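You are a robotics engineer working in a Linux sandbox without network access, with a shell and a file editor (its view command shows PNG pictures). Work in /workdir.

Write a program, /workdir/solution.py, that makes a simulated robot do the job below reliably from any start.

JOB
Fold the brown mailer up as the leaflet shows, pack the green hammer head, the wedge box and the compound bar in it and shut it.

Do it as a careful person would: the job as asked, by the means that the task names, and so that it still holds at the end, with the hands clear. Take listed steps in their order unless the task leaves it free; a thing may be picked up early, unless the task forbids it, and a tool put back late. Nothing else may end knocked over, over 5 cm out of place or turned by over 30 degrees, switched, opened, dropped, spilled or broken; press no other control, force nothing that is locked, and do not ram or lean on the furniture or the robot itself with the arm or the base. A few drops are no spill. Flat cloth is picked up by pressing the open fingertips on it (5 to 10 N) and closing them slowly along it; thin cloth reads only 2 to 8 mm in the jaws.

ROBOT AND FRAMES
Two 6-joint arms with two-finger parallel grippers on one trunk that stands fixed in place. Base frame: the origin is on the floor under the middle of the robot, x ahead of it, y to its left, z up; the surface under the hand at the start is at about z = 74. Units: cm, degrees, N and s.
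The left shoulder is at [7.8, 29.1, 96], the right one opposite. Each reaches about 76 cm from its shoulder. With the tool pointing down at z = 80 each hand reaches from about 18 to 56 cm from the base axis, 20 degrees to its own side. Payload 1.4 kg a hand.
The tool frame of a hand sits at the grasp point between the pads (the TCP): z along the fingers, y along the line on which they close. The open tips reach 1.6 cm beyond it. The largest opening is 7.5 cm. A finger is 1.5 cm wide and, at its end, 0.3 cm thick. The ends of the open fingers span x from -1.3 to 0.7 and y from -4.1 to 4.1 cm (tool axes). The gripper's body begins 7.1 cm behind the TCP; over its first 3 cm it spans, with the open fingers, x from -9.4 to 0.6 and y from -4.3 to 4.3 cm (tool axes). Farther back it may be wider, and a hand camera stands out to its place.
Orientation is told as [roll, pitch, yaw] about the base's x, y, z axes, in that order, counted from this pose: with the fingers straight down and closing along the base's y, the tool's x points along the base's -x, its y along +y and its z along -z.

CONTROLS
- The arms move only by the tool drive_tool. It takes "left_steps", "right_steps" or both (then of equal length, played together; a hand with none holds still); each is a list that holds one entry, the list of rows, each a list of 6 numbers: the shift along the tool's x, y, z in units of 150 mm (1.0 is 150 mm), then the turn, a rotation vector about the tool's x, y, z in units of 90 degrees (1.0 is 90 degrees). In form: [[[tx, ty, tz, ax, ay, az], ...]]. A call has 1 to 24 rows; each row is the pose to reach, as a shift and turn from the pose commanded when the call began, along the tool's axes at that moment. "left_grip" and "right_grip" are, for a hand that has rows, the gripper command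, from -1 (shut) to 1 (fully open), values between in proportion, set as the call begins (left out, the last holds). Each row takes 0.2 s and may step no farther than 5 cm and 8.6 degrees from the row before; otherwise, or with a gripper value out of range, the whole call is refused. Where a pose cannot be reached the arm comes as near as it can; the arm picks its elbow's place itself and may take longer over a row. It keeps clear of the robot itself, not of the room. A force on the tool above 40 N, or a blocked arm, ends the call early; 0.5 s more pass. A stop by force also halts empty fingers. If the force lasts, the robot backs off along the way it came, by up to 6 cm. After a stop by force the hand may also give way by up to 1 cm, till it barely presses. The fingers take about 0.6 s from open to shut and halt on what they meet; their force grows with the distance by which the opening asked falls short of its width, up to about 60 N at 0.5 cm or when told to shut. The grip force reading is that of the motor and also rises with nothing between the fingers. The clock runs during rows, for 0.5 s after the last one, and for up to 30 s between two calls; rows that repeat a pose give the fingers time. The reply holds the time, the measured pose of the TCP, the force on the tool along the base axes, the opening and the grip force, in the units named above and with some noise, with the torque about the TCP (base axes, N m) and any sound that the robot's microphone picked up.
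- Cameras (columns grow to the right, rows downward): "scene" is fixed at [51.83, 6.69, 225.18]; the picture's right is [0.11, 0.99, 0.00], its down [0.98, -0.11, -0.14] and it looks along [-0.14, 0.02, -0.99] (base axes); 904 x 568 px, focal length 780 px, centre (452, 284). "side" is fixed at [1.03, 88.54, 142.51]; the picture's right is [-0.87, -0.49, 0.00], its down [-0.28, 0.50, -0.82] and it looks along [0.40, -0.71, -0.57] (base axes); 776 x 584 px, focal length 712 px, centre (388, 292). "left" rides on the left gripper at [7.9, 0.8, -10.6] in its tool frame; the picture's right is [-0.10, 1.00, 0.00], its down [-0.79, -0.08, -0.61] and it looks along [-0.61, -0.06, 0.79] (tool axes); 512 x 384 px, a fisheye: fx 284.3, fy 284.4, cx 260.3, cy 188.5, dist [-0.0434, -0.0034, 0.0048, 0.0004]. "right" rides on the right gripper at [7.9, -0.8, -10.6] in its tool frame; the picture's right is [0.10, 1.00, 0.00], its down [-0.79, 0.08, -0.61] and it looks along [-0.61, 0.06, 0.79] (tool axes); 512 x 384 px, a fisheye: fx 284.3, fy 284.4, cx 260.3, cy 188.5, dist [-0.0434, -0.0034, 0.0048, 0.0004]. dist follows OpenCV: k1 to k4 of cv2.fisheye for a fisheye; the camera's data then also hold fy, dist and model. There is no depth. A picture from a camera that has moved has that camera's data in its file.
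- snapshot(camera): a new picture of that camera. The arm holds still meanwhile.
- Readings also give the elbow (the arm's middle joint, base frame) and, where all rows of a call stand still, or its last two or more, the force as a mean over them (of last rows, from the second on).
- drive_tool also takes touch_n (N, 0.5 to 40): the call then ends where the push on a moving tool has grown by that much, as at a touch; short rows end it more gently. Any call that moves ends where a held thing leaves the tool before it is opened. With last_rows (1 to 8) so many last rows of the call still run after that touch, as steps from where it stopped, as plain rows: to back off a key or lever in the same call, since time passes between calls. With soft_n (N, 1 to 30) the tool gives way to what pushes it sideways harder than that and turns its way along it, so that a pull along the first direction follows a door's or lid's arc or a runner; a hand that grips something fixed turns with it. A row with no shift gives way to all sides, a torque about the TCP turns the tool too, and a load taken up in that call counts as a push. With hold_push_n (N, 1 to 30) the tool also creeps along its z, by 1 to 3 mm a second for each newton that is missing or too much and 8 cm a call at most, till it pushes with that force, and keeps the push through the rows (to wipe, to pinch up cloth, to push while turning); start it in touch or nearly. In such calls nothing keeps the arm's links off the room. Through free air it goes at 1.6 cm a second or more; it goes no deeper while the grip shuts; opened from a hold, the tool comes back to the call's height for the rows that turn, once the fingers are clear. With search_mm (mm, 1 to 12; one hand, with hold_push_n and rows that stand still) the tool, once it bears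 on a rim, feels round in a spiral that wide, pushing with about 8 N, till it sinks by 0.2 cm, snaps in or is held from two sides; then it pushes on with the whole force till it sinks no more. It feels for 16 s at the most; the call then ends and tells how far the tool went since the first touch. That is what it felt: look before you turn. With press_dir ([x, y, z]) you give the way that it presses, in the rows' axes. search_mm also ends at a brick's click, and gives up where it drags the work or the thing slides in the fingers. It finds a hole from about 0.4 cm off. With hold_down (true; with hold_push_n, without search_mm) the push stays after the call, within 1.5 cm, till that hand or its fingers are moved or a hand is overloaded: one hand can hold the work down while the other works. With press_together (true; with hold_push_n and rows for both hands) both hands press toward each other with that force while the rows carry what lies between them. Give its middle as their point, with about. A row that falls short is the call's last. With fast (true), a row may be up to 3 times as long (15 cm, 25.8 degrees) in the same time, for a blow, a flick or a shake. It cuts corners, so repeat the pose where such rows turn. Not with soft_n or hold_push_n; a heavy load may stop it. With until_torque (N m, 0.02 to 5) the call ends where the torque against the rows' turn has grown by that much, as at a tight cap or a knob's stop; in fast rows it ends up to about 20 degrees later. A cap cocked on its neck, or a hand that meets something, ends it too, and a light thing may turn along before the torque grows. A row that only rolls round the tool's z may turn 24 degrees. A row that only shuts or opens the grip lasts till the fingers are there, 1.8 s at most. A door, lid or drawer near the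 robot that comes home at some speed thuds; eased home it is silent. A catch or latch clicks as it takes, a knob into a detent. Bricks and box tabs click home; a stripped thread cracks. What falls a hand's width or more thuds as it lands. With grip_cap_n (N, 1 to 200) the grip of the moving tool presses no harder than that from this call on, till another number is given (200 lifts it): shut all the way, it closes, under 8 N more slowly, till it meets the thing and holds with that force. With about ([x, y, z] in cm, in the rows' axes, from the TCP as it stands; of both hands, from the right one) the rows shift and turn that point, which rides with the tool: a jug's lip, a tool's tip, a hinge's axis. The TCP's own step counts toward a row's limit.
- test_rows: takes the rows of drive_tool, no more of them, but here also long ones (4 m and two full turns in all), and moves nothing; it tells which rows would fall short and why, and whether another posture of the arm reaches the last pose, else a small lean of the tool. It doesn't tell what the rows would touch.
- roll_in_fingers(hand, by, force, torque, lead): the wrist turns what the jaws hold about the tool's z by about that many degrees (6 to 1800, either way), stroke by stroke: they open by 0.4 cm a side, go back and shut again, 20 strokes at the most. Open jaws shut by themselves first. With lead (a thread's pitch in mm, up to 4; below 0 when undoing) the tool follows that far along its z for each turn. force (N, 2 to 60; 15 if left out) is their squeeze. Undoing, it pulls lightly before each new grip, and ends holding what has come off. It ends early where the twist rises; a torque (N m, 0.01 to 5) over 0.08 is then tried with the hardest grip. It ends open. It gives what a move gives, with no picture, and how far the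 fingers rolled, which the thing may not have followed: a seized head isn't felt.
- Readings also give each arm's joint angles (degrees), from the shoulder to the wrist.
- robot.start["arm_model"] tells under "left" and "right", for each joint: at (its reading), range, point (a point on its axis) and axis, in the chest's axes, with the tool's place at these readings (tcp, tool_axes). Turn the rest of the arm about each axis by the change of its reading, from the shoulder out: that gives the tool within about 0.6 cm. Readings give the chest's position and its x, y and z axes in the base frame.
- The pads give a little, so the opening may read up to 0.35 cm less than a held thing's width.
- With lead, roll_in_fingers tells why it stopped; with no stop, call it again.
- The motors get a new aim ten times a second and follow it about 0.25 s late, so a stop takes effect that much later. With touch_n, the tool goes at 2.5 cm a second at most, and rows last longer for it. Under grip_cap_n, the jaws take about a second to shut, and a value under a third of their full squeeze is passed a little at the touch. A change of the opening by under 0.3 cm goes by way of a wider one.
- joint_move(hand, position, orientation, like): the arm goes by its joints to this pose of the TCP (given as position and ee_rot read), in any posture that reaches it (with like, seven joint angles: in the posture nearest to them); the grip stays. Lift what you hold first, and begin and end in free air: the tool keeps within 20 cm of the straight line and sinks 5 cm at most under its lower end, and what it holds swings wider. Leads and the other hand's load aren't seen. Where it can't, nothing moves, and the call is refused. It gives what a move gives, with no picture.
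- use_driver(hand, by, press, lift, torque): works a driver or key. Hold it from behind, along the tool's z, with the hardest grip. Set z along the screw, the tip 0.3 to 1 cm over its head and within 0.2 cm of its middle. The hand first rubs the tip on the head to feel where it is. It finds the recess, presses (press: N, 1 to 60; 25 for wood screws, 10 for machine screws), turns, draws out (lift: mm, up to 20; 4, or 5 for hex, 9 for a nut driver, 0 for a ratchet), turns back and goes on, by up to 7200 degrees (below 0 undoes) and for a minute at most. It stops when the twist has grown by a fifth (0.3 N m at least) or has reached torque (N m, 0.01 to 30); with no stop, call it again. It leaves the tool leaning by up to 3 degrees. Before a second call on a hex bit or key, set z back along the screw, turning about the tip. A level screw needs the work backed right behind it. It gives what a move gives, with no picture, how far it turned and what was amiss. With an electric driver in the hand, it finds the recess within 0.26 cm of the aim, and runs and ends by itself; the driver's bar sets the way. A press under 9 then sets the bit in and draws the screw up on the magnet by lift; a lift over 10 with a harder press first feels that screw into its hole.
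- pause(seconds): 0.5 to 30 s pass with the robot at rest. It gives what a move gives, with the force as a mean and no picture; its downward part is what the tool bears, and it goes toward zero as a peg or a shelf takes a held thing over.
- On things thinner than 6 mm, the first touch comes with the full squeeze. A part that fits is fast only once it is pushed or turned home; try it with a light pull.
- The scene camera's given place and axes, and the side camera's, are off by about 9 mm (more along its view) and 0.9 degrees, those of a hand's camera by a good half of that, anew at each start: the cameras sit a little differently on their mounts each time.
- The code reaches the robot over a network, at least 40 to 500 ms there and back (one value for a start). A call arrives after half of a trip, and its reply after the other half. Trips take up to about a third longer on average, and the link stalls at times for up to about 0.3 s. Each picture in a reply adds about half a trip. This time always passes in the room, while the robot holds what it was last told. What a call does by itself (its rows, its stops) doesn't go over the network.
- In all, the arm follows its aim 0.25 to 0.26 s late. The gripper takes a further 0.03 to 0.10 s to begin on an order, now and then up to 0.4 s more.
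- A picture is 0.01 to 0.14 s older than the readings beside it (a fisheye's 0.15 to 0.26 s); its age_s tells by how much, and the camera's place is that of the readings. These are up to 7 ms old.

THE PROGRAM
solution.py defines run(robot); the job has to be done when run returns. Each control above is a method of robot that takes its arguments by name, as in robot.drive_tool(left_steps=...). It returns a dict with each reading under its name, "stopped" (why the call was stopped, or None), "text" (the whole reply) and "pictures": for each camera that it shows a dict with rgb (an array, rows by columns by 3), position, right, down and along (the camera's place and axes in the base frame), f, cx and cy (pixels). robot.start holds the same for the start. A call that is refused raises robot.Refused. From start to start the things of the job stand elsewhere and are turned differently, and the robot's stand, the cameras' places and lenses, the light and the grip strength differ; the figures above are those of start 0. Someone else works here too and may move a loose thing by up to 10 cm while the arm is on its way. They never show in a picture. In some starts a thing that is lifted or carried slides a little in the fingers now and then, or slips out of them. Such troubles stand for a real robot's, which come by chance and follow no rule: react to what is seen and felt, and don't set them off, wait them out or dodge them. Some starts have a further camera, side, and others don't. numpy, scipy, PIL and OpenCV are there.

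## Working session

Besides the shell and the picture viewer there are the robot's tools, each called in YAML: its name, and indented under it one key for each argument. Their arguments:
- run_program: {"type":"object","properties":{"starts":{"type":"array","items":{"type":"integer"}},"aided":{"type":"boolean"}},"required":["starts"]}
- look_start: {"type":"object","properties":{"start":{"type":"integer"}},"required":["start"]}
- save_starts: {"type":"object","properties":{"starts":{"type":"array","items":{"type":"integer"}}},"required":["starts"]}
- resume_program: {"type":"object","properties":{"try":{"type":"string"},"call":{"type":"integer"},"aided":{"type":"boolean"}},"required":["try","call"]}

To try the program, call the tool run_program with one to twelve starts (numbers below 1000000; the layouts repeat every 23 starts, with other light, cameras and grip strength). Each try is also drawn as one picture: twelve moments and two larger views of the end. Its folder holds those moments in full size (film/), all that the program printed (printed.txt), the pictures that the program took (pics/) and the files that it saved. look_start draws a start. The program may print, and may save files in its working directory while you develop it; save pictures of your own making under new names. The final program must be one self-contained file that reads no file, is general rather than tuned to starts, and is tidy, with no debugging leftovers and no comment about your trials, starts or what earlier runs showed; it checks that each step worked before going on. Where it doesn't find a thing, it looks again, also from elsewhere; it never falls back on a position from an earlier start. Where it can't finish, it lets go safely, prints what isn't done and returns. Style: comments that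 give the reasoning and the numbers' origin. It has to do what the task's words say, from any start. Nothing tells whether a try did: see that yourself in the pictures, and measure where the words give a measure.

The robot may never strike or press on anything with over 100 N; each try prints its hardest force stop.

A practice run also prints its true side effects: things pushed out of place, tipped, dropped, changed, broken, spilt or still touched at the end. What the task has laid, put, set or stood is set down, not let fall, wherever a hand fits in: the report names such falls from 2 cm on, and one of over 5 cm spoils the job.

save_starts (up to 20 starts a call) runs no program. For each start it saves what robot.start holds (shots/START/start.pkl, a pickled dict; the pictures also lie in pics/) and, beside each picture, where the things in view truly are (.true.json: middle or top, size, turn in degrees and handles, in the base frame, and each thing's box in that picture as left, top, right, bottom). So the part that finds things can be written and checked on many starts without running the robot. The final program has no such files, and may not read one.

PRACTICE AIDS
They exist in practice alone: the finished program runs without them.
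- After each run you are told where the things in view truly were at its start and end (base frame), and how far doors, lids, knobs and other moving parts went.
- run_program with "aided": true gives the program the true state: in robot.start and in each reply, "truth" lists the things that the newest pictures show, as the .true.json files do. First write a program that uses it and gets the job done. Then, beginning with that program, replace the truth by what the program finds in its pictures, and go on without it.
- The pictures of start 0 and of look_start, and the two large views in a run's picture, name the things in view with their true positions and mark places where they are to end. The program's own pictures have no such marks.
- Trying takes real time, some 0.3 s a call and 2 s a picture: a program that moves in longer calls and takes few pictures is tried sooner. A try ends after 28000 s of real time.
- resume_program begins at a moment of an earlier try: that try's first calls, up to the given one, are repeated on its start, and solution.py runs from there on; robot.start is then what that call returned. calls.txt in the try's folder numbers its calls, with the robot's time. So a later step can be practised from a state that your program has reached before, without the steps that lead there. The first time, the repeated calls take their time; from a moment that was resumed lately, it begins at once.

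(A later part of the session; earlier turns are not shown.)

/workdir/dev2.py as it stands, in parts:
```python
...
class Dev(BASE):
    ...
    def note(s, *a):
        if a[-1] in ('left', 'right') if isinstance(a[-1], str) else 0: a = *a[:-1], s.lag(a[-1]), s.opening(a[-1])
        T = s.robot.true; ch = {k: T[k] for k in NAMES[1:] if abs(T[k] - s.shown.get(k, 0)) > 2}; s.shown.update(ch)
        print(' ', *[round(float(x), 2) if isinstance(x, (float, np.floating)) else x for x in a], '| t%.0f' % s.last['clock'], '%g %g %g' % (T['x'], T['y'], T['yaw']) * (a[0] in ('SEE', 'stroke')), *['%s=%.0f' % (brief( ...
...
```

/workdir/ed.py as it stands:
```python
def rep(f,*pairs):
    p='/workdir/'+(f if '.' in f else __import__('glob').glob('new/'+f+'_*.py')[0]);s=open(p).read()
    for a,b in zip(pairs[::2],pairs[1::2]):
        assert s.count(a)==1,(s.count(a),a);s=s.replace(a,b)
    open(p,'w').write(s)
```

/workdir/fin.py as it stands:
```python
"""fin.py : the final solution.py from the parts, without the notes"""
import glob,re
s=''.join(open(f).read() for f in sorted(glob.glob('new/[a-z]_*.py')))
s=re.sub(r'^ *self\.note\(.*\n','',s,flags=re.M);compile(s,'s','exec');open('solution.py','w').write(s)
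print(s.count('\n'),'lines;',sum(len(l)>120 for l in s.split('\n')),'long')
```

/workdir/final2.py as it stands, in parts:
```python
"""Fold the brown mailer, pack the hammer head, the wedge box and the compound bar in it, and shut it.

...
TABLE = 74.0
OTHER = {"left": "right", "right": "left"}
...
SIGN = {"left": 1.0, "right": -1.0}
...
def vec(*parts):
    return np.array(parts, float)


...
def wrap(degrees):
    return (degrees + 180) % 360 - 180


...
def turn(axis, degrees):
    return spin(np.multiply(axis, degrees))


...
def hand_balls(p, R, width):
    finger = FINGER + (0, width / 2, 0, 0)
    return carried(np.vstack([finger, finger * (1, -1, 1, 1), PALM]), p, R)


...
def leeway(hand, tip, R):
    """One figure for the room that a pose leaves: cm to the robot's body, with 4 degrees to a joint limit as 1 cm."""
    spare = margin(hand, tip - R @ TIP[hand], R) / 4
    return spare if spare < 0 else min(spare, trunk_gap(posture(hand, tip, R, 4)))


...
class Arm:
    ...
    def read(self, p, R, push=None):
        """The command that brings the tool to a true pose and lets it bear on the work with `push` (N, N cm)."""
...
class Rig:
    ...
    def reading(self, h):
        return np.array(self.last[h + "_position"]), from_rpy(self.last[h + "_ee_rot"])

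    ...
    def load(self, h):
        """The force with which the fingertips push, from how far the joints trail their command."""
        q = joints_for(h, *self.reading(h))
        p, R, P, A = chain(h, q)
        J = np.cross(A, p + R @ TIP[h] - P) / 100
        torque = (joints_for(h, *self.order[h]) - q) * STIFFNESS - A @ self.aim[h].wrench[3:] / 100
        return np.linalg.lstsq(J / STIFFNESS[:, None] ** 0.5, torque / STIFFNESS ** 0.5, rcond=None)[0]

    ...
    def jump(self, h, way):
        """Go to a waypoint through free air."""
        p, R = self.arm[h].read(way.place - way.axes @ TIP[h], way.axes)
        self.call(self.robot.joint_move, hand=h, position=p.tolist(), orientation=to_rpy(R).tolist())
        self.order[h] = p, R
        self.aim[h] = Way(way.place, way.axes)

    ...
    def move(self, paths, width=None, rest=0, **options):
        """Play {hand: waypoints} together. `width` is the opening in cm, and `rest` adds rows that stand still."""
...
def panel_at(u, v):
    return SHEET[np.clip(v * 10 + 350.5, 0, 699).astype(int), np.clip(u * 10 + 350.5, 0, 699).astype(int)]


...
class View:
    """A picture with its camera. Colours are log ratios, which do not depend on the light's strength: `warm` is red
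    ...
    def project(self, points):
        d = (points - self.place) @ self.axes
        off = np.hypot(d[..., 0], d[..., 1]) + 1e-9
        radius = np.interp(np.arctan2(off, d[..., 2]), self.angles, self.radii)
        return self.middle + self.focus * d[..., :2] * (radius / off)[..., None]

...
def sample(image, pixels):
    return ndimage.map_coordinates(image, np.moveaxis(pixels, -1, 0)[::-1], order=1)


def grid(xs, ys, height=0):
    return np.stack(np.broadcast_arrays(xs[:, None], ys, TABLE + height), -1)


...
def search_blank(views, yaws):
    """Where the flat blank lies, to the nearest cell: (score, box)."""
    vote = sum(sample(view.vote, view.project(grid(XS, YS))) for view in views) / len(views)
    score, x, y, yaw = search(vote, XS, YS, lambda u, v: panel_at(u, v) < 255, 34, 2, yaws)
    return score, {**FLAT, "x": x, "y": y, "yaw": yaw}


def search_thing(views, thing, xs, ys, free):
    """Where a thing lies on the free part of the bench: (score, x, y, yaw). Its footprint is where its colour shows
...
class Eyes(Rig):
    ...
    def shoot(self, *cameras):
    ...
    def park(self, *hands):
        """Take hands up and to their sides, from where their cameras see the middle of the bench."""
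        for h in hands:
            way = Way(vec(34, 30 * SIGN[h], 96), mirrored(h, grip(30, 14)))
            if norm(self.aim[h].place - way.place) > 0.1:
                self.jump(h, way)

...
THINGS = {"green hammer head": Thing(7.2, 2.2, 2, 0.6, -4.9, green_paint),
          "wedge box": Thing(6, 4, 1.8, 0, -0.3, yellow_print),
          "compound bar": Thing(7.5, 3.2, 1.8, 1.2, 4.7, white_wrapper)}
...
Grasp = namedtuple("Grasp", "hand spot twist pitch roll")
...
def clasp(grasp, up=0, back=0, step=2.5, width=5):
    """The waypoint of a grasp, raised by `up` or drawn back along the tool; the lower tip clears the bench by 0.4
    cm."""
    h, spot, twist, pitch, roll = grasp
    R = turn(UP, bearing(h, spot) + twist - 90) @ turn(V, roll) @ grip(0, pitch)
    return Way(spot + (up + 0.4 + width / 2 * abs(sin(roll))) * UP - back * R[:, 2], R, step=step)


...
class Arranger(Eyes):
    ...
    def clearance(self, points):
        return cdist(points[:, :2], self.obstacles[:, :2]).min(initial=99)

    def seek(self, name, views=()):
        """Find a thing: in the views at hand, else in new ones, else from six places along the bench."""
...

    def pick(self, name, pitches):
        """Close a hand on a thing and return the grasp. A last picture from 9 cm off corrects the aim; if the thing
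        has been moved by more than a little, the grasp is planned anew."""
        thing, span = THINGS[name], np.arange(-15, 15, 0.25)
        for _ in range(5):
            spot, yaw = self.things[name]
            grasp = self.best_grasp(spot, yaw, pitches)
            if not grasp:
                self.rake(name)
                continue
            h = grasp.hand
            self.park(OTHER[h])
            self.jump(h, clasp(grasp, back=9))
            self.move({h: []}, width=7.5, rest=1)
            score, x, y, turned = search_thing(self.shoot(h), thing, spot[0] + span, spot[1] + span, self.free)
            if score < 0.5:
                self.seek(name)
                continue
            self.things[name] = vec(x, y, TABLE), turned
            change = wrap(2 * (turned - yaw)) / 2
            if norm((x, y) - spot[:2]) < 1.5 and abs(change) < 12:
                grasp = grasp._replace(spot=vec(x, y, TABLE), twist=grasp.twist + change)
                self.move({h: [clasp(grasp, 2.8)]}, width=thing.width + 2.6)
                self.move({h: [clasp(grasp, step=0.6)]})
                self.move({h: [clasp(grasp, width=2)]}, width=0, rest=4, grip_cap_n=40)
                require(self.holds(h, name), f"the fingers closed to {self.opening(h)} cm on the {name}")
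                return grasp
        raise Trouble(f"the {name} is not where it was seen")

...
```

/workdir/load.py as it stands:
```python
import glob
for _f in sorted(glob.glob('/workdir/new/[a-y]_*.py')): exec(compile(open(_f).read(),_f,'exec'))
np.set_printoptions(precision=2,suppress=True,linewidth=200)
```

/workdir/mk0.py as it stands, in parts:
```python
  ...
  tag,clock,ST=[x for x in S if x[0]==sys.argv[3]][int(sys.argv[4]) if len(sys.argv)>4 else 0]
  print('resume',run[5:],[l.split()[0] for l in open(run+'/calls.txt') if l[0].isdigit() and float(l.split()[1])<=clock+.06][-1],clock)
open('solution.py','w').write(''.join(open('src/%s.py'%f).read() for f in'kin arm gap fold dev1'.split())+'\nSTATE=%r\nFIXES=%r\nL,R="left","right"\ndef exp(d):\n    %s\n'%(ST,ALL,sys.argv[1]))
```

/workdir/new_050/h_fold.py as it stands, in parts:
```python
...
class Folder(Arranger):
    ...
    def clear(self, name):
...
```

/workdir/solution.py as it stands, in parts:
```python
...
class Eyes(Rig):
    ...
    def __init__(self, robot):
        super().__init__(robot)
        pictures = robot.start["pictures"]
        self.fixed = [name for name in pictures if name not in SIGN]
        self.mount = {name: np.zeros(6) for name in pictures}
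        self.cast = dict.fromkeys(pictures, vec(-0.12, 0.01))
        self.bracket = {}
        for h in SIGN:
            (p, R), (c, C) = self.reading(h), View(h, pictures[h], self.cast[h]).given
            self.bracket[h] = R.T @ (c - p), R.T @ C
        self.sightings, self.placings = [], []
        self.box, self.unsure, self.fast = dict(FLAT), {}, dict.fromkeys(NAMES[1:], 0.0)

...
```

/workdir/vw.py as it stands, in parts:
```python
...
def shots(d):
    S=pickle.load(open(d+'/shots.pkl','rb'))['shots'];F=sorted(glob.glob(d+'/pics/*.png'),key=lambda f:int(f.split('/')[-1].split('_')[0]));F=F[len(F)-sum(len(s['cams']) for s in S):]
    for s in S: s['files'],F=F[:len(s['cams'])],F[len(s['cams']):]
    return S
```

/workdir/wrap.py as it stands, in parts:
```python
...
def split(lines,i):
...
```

```bash
cd /workdir && cat > /tmp/cs2.py <<'E'
import glob, json, sys, numpy as np, cv2
from PIL import Image
from scipy import ndimage as N
sys.path.insert(0,'.')
import final2 as S
def pic(f):
    p=json.load(open(f[:-3]+'json')); p['rgb']=np.array(Image.open(f).convert('RGB')); return p
runs={}
for r in sorted(glob.glob('runs/*_start*')):
    if glob.glob(r+'/pics/003_scene.png'): runs[r.split('start')[1]]=r
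def one(it):
    s,r=it; rows=[]
    vs={}
    for f in sorted(glob.glob(r+'/pics/00[3-6]*.png')):
        n=f.split('_')[-1][:-4]
        if n not in vs: vs[n]=S.View(n,pic(f),S.vec(-0.12,0.01))
    sc,b=S.search_blank([v for n,v in vs.items() if n not in S.SIGN],range(-180,180,4))
    cells=S.grid(np.arange(24.,62),np.arange(-45.,46))
    u=(cells-(b['x'],b['y'],74))@S.turn(S.UP,b['yaw'])
    inn=N.binary_erosion(S.panel_at(u[...,0],u[...,1])<255,iterations=3)
    for n,v in vs.items():
        px=v.project(cells); ok=(S.sample(v.clear,px)>.9); w=S.sample(v.warm,px)-0.12; g=S.sample(v.green,px)+0.01
        if n in S.SIGN: ok&=px[...,1]<150
        a=ok&inn&(w>0.1)
        true=np.array([np.median(w[a])-0.65,np.median(g[a])-0.055])
        v0=S.View(n,pic(r+'/pics/000_%s.png'%n),np.zeros(2))
        px=v0.project(S.grid(np.arange(22.,62),np.arange(-45.,46)))
        px=px[S.sample(v0.light,px)>np.log(40)]
        w,g=S.sample(v0.warm,px),S.sample(v0.green,px)
        k=w<np.percentile(w,5)+0.1
        est=np.array([np.median(w[k]),np.median(g[k])])
        rows.append((s,n,len(px),*(est-true)))
    return rows
from multiprocessing import Pool
rows=sum(Pool(4).map(one,runs.items()),[])
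E=np.array([r[2:] for r in rows])
print(len(E),np.percentile(E,[0,2,16,50,84,98,100],axis=0).round(3))
for r in sorted(rows,key=lambda r:-abs(r[3]))[:6]: print(r)
E
nproc; python3 /tmp/cs2.py
```

```text
2
224 [[ 1.35000e+03 -2.30000e-02 -7.00000e-03]
 [ 2.07898e+03 -2.00000e-02 -5.00000e-03]
 [ 2.84844e+03 -7.00000e-03 -3.00000e-03]
 [ 3.22450e+03  6.00000e-03  1.00000e-03]
 [ 3.51964e+03  2.00000e-02  5.00000e-03]
 [ 3.62654e+03  4.30000e-02  8.00000e-03]
 [ 3.63900e+03  5.20000e-02  1.40000e-02]]
('14014', 'scene', 3615, np.float32(0.052292764), np.float32(0.004078876))
('13', 'scene', 3451, np.float32(0.050928574), np.float32(0.0010358992))
('11', 'scene', 3632, np.float32(0.046580635), np.float32(-0.003936149))
('21', 'scene', 3586, np.float32(0.04512824), np.float32(0.0011306023))
('32032', 'scene', 3587, np.float32(0.044173993), np.float32(0.00026794523))
('9009', 'scene', 3589, np.float32(0.041242912), np.float32(0.0027012983))
```

```bash
cd /workdir && cat > /tmp/e1.py <<'E'
from ed import rep
rep('f','''        self.cast = dict.fromkeys(pictures, vec(-0.12, 0.01))
''','''        self.cast = {name: bench_cast(name, picture) for name, picture in pictures.items()}
''',
'''        """Take a camera's colour cast from the blank, so that card reads warm = 0.65 and green = 0.055 in all."""''',
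'''        """Refine a camera's colour cast on the blank, so that card reads warm = 0.65 and green = 0.055 in all."""''')
rep('e','''(card 0.65, the bench below 0)''','''(card 0.65, the bench about 0)''',
'''def search(vote, xs,''','''def bench_cast(name, picture):
    """A camera's colour cast (warm, green), taken from the blue-grey bench: that is the coolest thing in reach of the
    arms, once the black grippers are left out."""
    view = View(name, picture, (0, 0))
    pixels = view.project(grid(np.arange(22.0, 62), np.arange(-45.0, 46)))
    warm, green, light = (sample(image, pixels) for image in (view.warm, view.green, view.light))
    lit = light > np.percentile(light, 80) - 1.2
    bench = lit & (warm < np.percentile(warm[lit], 5) + 0.1)
    return vec(np.median(warm[bench]), np.median(green[bench]))


def search(vote, xs,''')
rep('g','''    """Yellow is far warmer than card. Paler parts count too where they join enough of it."""
    pieces, count = ndimage.label(warm > 0.22)
    share = np.bincount(pieces[warm > 1.1], minlength=count + 1) / (np.bincount(pieces.ravel()) + 1)
''','''    """Yellow is far warmer than card, and where glare pales it, it is still twice as green for its warmth. Yet paler
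    parts count too where they join enough of it."""
    pieces, count = ndimage.label(warm > 0.22)
    yellow = (warm > 1.1) | (warm > 0.6) & (green > 0.18 * warm)
    share = np.bincount(pieces[yellow], minlength=count + 1) / (np.bincount(pieces.ravel()) + 1)
''')
E
PYTHONPATH=. python3 /tmp/e1.py
cat > /tmp/cl.py <<'E'
import json, sys
from PIL import Image
sys.path.insert(0,'.')
exec(open('load.py').read())
import final2 as O
def pic(f):
    p=json.load(open(f[:-3]+'json')); p['rgb']=np.array(Image.open(f).convert('RGB')); return p
free=np.ones((100,151),np.float32); span=np.arange(-15,15,0.25)
def one(r):
    calls={int(l.split()[0]):l.split()[-1] for l in open(r+'/calls.txt')}
    out=[]
    fs=sorted(glob.glob(r+'/pics/*.png'),key=lambda p:int(p.split('/')[-1].split('_')[0]))
    ns={int(f.split('/')[-1].split('_')[0]) for f in fs}
    cast={h:bench_cast(h,pic(r+'/pics/000_%s.png'%h)) for h in SIGN}
    for f in fs:
        n,h=f.split('/')[-1][:-4].split('_'); n=int(n)
        if h not in SIGN or n-1 in ns or n+1 in ns or n<55: continue
        p=json.load(open(f[:-3]+'json')); C=np.stack([p[k] for k in ('right','down','along')],1)
        z=C@vec(0,-0.61,0.79); x=C@vec(-0.1*SIGN[h],-0.79,-0.61)
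        spot=p['position']-7.9*x+(10.6+1.5+9)*z
        if abs(spot[2]-75)>2: continue
        v=View(h,pic(f),cast[h]); v.clear[230:]=0
        res={k:search_thing([v],t,spot[0]+span,spot[1]+span,free) for k,t in THINGS.items()}
        res['old']=search_thing([v],O.THINGS['wedge box'],spot[0]+span,spot[1]+span,free)
        out.append((f,spot,res))
    return out
from multiprocessing import Pool
import pickle
R=sum(Pool(2).map(one,sorted(glob.glob('runs/09[01]_*')+glob.glob('runs/081_*'))),[])
pickle.dump(R,open('/tmp/cl.pkl','wb'))
print(len(R))
for k in [*THINGS,'old']:
    s=[res[k][0] for f,spot,res in R if norm(res[k][1:3]-spot[:2])<5 and res[k][0]>0.02]
    print(k,len(s),np.sort(s)[:26].round(2),np.median(s))
for f,spot,res in R:
    a,b=res['wedge box'],res['old']
    if abs(a[0]-b[0])>0.03 and '31031' not in f or a[0]>.3 and b[0]>.3 and norm(np.subtract(a[1:3],b[1:3]))>0.3: print(f[5:],np.array(a),np.array(b))
E
python3 /tmp/cl.py
```

```text
238
green hammer head 55 [0.56 0.57 0.57 0.57 0.59 0.6  0.6  0.6  0.61 0.61 0.61 0.62 0.63 0.63 0.63 0.63 0.64 0.65 0.66 0.66 0.66 0.66 0.67 0.68 0.69 0.69] 0.6953566
wedge box 85 [0.6  0.6  0.6  0.6  0.6  0.6  0.6  0.6  0.6  0.6  0.6  0.6  0.61 0.61 0.61 0.61 0.61 0.61 0.62 0.64 0.64 0.68 0.69 0.7  0.7  0.71] 0.8250928
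compound bar 87 [0.03 0.03 0.03 0.03 0.03 0.04 0.04 0.04 0.05 0.06 0.07 0.07 0.07 0.07 0.07 0.08 0.11 0.15 0.15 0.17 0.18 0.21 0.22 0.26 0.36 0.7 ] 0.80058384
old 78 [0.02 0.02 0.02 0.03 0.03 0.03 0.03 0.03 0.03 0.03 0.6  0.6  0.64 0.64 0.68 0.69 0.7  0.7  0.71 0.72 0.72 0.73 0.78 0.79 0.8  0.8 ] 0.82759356
091_start23023/pics/078_right.png [  0.62  34.76 -10.79 126.  ] [  0.6   34.51 -10.54 129.  ]
```

```bash
cd /workdir && sed -n '/def pack(/,/^    def [a-oq-z]/p' new/h_fold.py; cat > /tmp/sh.py <<'E'
import json, sys, pickle
from PIL import Image
exec(open('load.py').read())
R=pickle.load(open('/tmp/cl.pkl','rb'))
for f,spot,res in R:
    m=max(res[k][0] for k in THINGS)
    if m<0.56: print(f,m)
def pic(f):
    p=json.load(open(f[:-3]+'json')); p['rgb']=np.array(Image.open(f).convert('RGB')); return p
G=grid(np.arange(10, 80, 0.4), np.arange(-68, 68, 0.4))
def one(r):
    fs=sorted(glob.glob(r+'/pics/*.png'),key=lambda p:int(p.split('/')[-1].split('_')[0]))
    cast={f.split('_')[-1][:-4]:bench_cast('x',pic(f)) for f in glob.glob(r+'/pics/000*.png')}
    out=[]
    for f in fs[4:8]+fs[-52:-36]:
        h=f.split('_')[-1][:-4]; v=View(h,pic(f),cast[h]); px=v.project(G)
        warm,green=sample(v.warm,px),sample(v.green,px)
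        pieces,count=ndimage.label(warm>0.22)
        if not (warm>0.5).any(): continue
        big=pieces==np.bincount(pieces[warm>0.5]).argmax()
        if big.sum()<900: continue
        out.append((f,(warm>1.1)[big].mean(),((warm>1.1)|(warm>0.6)&(green>0.18*warm))[big].mean()))
    return out
from multiprocessing import Pool
R=sum(Pool(2).map(one,sorted(glob.glob('runs/09[01]_*')+glob.glob('runs/081_*'))),[])
A=np.array([r[1:] for r in R]);print(len(A),np.percentile(A,[50,90,99,100],axis=0).round(3),(A>0.1).sum(0), np.percentile(A[:,1]-A[:,0],[50,90,99,100]).round(3))
for r in sorted(R,key=lambda r:r[1]-r[2])[:8]: print(r[0],np.round(r[1:],3))
E
python3 /tmp/sh.py
```

```text
    def pack(self, name):
        """Carry a thing to the box, lift it over the side wall (7 cm high), set it down in its place and look at it."""
        self.set_aside(name)
        grasp, R = self.pick(name, [25]), grip(0, 25)
        h = grasp.hand
        u = -SIGN[h] * THINGS[name].slot
        spot = self.centre + self.frame(h) @ (21, -1.5, 0)
        beside = Grasp(h, spot, wrap(self.box["yaw"] + 90 - bearing(h, spot)), 25, 0)
        self.move({h: [clasp(Grasp(h, *(a + (b - a) * t for a, b in zip(grasp[1:], beside[1:]))), 3.3)
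                       for t in np.linspace(0, 1, 7)]})
        self.go(h, ((17, -1.5, 9), R), ((u, -1.5, 9), R), ((u, 0, 7.5), R), ((u, 0.2, 2.5), R))
        self.note("over", h)
        self.put(h, name, self.way(h, (u, 0.2, 0.6), R))
        self.go(h, ((u, -4, 12), R), ((u, -4.5, 16), grip(0, 12)))
        span = np.arange(-13, 13, 0.25)
        score, x, y, yaw = search_thing(self.shoot(h), THINGS[name], self.box["x"] + span, self.box["y"] + span,
                                        self.free)
        self.note("inside", name, score, x, y, yaw)
        self.go(h, ((22, -4.5, 16), R))
        require(score > 0.3, f"the {name} is not seen in the mailer")
        self.things[name] = vec(x, y, TABLE), yaw

    def packed(self, name):
        """Whether a thing was last seen between the walls."""
        return (abs((self.things[name][0] - self.centre) @ self.frame("right")) < (9.5, 6, 1)).all()

    def retreat(self):
runs/081_start1001/pics/058_right.png 0.02009702
runs/081_start1001/pics/527_left.png 0.556434
runs/081_start4004/pics/070_left.png 0.18342847
runs/081_start4004/pics/074_left.png 0.0
runs/081_start4004/pics/107_right.png 0.0057438337
runs/081_start5005/pics/055_right.png 0.0
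runs/081_start6006/pics/166_right.png 0.06598812
runs/081_start7007/pics/056_right.png 0.0
runs/081_start9009/pics/055_right.png 0.2974251
runs/090_start11011/pics/070_left.png 0.029570904
runs/090_start11011/pics/086_left.png 0.0028719169
runs/090_start11011/pics/096_right.png 0.0028719169
runs/090_start17017/pics/166_left.png 0.3261908
runs/091_start24024/pics/160_left.png 0.0057438323
runs/091_start25025/pics/176_left.png 0.0
runs/091_start26026/pics/116_left.png 0.55289954
runs/091_start29029/pics/167_right.png 0.07172366
runs/091_start30030/pics/071_left.png 0.0057438333
runs/091_start30030/pics/077_left.png 0.0
runs/091_start30030/pics/084_left.png 0.0057438323
runs/091_start30030/pics/097_right.png 0.011487624
588 [[0.   0.  ]
 [0.03 0.05]
 [0.06 0.09]
 [0.08 0.13]] [0 2] [0.   0.01 0.07 0.09]
runs/090_start20020/pics/561_scene.png [0.   0.09]
runs/081_start7007/pics/613_scene.png [0.01 0.1 ]
runs/091_start33033/pics/562_scene.png [0.   0.09]
runs/090_start20020/pics/542_scene.png [0.   0.09]
runs/091_start33033/pics/543_scene.png [0.   0.08]
runs/081_start7007/pics/594_scene.png [0.01 0.09]
runs/090_start14014/pics/563_scene.png [0.   0.07]
runs/090_start14014/pics/544_scene.png [0.   0.07]
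```

```bash
cd /workdir && cat > /tmp/e2.py <<'E'
from ed import rep
rep('g','''(warm > 0.6) & (green > 0.18 * warm)
''','''(warm > 0.6) & (green > 0.18 * warm) & (bright > 0.2)
''',
'''    def pick(self, name, pitches):
        """Close a hand on a thing and return the grasp. A last picture from 9 cm off corrects the aim; if the thing
        has been moved by more than a little, the grasp is planned anew."""
        thing, span = THINGS[name], np.arange(-15, 15, 0.25)
''','''    def eye(self, name, grasp):
        """Bring the open hand to 9 cm from a grasp and return whether its camera finds the thing near there. Glare
        washes colours out within some 10 degrees, so if need be the hand also looks from 20 degrees either way."""
        h, span = grasp.hand, np.arange(-15, 15, 0.25)
        self.park(OTHER[h])
        self.jump(h, clasp(grasp, back=9))
        for lean in (0, -20, 20):
            way = clasp(grasp._replace(pitch=grasp.pitch + lean), back=9)
            balls = hand_balls(*way[:2], 7)
            if lean and min(leeway(h, *way[:2]), self.clearance(balls), (balls[:, 2] - balls[:, 3]).min() - 76) < 2:
                continue
            self.move({h: [way]}, width=7.5, rest=2 * bool(lean))
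            score, x, y, yaw = search_thing(self.shoot(h), THINGS[name], grasp.spot[0] + span, grasp.spot[1] + span,
                                            self.free)
            self.note("close", name, lean, score, x, y, yaw)
            if score > 0.45:
                self.things[name] = vec(x, y, TABLE), yaw
                return True
        return False

    def pick(self, name, pitches):
        """Close a hand on a thing and return the grasp. A last look from close by corrects the aim; if the thing has
        been moved by more than a little, the grasp is planned anew."""
'''.replace('''            if lean and min(leeway(h, *way[:2]), self.clearance(balls), (balls[:, 2] - balls[:, 3]).min() - 76) < 2:
''','''            over_things = (balls[:, 2] - balls[:, 3]).min() - TABLE - 2
            if lean and min(leeway(h, *way[:2]), self.clearance(balls), over_things) < 1.5:
'''),
'''            h = grasp.hand
            self.park(OTHER[h])
            self.jump(h, clasp(grasp, back=9))
            self.move({h: []}, width=7.5, rest=1)
            score, x, y, turned = search_thing(self.shoot(h), thing, spot[0] + span, spot[1] + span, self.free)
            self.note("close", name, score, x, y, turned)
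            if score < 0.5:
                self.seek(name)
                continue
            self.things[name] = vec(x, y, TABLE), turned
            change = wrap(2 * (turned - yaw)) / 2
            if norm((x, y) - spot[:2]) < 1.5 and abs(change) < 12:
                grasp = grasp._replace(spot=vec(x, y, TABLE), twist=grasp.twist + change)
                self.move({h: [clasp(grasp, 2.8)]}, width=thing.width + 2.6)
''','''            if not self.eye(name, grasp):
                self.seek(name)
                continue
            h, (found, turned) = grasp.hand, self.things[name]
            change = wrap(2 * (turned - yaw)) / 2
            if norm(found - spot) < 1.5 and abs(change) < 12:
                grasp = grasp._replace(spot=found, twist=grasp.twist + change)
                self.move({h: [clasp(grasp, 2.8)]}, width=THINGS[name].width + 2.6)
''')
E
PYTHONPATH=. python3 /tmp/e2.py && python3 /tmp/cl.py && python3 /tmp/sh.py | tail -12; cat > /tmp/k.py <<'E'
exec(open('load.py').read())
for h,spot in (('right',vec(26,-39,74)),('left',vec(40,46,74)),('right',vec(52,-25,74))):
  for p in (-45,-25,-10,5,25,33,45,53,60):
    w=clasp(Grasp(h,spot,20,p,0),back=9); b=hand_balls(*w[:2],7)
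    print(h,p,round(leeway(h,*w[:2]),1),round((b[:,2]-b[:,3]).min()-76,1),end=' | ')
  print()
E
python3 /tmp/k.py
```

```text
238
green hammer head 55 [0.56 0.57 0.57 0.57 0.59 0.6  0.6  0.6  0.61 0.61 0.61 0.62 0.63 0.63 0.63 0.63 0.64 0.65 0.66 0.66 0.66 0.66 0.67 0.68 0.69 0.69] 0.6953566
wedge box 85 [0.6  0.6  0.6  0.6  0.6  0.6  0.6  0.6  0.6  0.6  0.6  0.6  0.61 0.61 0.61 0.61 0.61 0.61 0.62 0.64 0.64 0.68 0.69 0.7  0.7  0.71] 0.8250928
compound bar 87 [0.03 0.03 0.03 0.03 0.03 0.04 0.04 0.04 0.05 0.06 0.07 0.07 0.07 0.07 0.07 0.08 0.11 0.15 0.15 0.17 0.18 0.21 0.22 0.26 0.36 0.7 ] 0.80058384
old 78 [0.02 0.02 0.02 0.03 0.03 0.03 0.03 0.03 0.03 0.03 0.6  0.6  0.64 0.64 0.68 0.69 0.7  0.7  0.71 0.72 0.72 0.73 0.78 0.79 0.8  0.8 ] 0.82759356
091_start23023/pics/078_right.png [  0.62  34.76 -10.79 126.  ] [  0.6   34.51 -10.54 129.  ]
588 [[0.   0.  ]
 [0.03 0.05]
 [0.06 0.09]
 [0.08 0.13]] [0 2] [0.   0.01 0.07 0.09]
runs/090_start20020/pics/561_scene.png [0.   0.09]
runs/081_start7007/pics/613_scene.png [0.01 0.1 ]
runs/091_start33033/pics/562_scene.png [0.   0.09]
runs/090_start20020/pics/542_scene.png [0.   0.09]
runs/091_start33033/pics/543_scene.png [0.   0.08]
runs/081_start7007/pics/594_scene.png [0.01 0.09]
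runs/090_start14014/pics/563_scene.png [0.   0.07]
runs/090_start14014/pics/544_scene.png [0.   0.07]
right -45 -1.7 2.3 | right -25 4.5 5.0 | right -10 8.5 5.7 | right 5 4.7 5.8 | right 25 -0.2 5.1 | right 33 -1.7 4.6 | right 45 -0.3 3.6 | right 53 -1.1 2.2 | right 60 -0.6 -0.6 | 
left -45 -24.8 2.3 | left -25 -24.8 5.0 | left -10 3.4 5.7 | left 5 9.7 5.8 | left 25 9.2 5.1 | left 33 7.6 4.6 | left 45 5.2 3.6 | left 53 3.0 2.2 | left 60 1.5 -0.6 | 
right -45 -24.8 2.3 | right -25 -24.8 5.0 | right -10 -24.8 5.7 | right 5 6.1 5.8 | right 25 15.7 5.1 | right 33 14.3 4.6 | right 45 10.1 3.6 | right 53 7.8 2.2 | right 60 6.2 -0.6 | 
```

```bash
cd /workdir && PYTHONPATH=. python3 -c "
from ed import rep
rep('g','rest=2 * bool(lean))','rest=1)')
"; for r in runs/*_start*; do a=$(ls $r/pics 2>/dev/null| grep -c scene.png); b=$(ls $r/pics 2>/dev/null| grep -c side.png); if [ $a -gt 25 ] && [ $b -lt 3 ]; then echo "$r $a $b $(tail -1 $r/printed.txt | cut -c1-120)"; fi; done; ls runs/*/pics/000_scene.png | wc -l;  ls runs/*/pics/000_side.png | wc -l; python3 fin.py; cp solution.py cand.py; python3 - <<'E'
s=open('/workdir/cand.py').read()
a='for lean in (0, -20, 20):'; assert a in s
s=s.replace(a,'for lean in ((20, -20, 0) if name == "wedge box" else (-20, 20, 0)):')
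a='[name for name in pictures if name not in SIGN]'; assert a in s
s=s.replace(a,'["scene"]')
open('/workdir/solution.py','w').write(s)
E
```

```text
133
133
2098 lines; 0 long
```

save_starts:
  starts: [500,501,502,503,504,505,506,507,508,509,510,511,512,513,514,515,516,517,518,519]

```text
shots/500: start.pkl, pics/000_scene.true.json, pics/000_right.true.json, pics/000_left.true.json, pics/000_side.true.json
shots/501: start.pkl, pics/000_scene.true.json, pics/000_right.true.json, pics/000_left.true.json, pics/000_side.true.json
shots/502: start.pkl, pics/000_scene.true.json, pics/000_right.true.json, pics/000_left.true.json, pics/000_side.true.json
shots/503: start.pkl, pics/000_scene.true.json, pics/000_right.true.json, pics/000_left.true.json, pics/000_side.true.json
shots/504: start.pkl, pics/000_scene.true.json, pics/000_right.true.json, pics/000_left.true.json, pics/000_side.true.json
shots/505: start.pkl, pics/000_scene.true.json, pics/000_right.true.json, pics/000_left.true.json, pics/000_side.true.json
shots/506: start.pkl, pics/000_scene.true.json, pics/000_right.true.json, pics/000_left.true.json, pics/000_side.true.json
shots/507: start.pkl, pics/000_scene.true.json, pics/000_right.true.json, pics/000_left.true.json, pics/000_side.true.json
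shots/508: start.pkl, pics/000_scene.true.json, pics/000_right.true.json, pics/000_left.true.json, pics/000_side.true.json
shots/509: start.pkl, pics/000_scene.true.json, pics/000_right.true.json, pics/000_left.true.json, pics/000_side.true.json
shots/510: start.pkl, pics/000_scene.true.json, pics/000_right.true.json, pics/000_left.true.json, pics/000_side.true.json
shots/511: start.pkl, pics/000_scene.true.json, pics/000_right.true.json, pics/000_left.true.json, pics/000_side.true.json
shots/512: start.pkl, pics/000_scene.true.json, pics/000_right.true.json, pics/000_left.true.json, pics/000_side.true.json
shots/513: start.pkl, pics/000_scene.true.json, pics/000_right.true.json, pics/000_left.true.json, pics/000_side.true.json
shots/514: start.pkl, pics/000_scene.true.json, pics/000_right.true.json, pics/000_left.true.json, pics/000_side.true.json
shots/515: start.pkl, pics/000_scene.true.json, pics/000_right.true.json, pics/000_left.true.json, pics/000_side.true.json
shots/516: start.pkl, pics/000_scene.true.json, pics/000_right.true.json, pics/000_left.true.json, pics/000_side.true.json
shots/517: start.pkl, pics/000_scene.true.json, pics/000_right.true.json, pics/000_left.true.json, pics/000_side.true.json
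shots/518: start.pkl, pics/000_scene.true.json, pics/000_right.true.json, pics/000_left.true.json, pics/000_side.true.json
shots/519: start.pkl, pics/000_scene.true.json, pics/000_right.true.json, pics/000_left.true.json, pics/000_side.true.json
```

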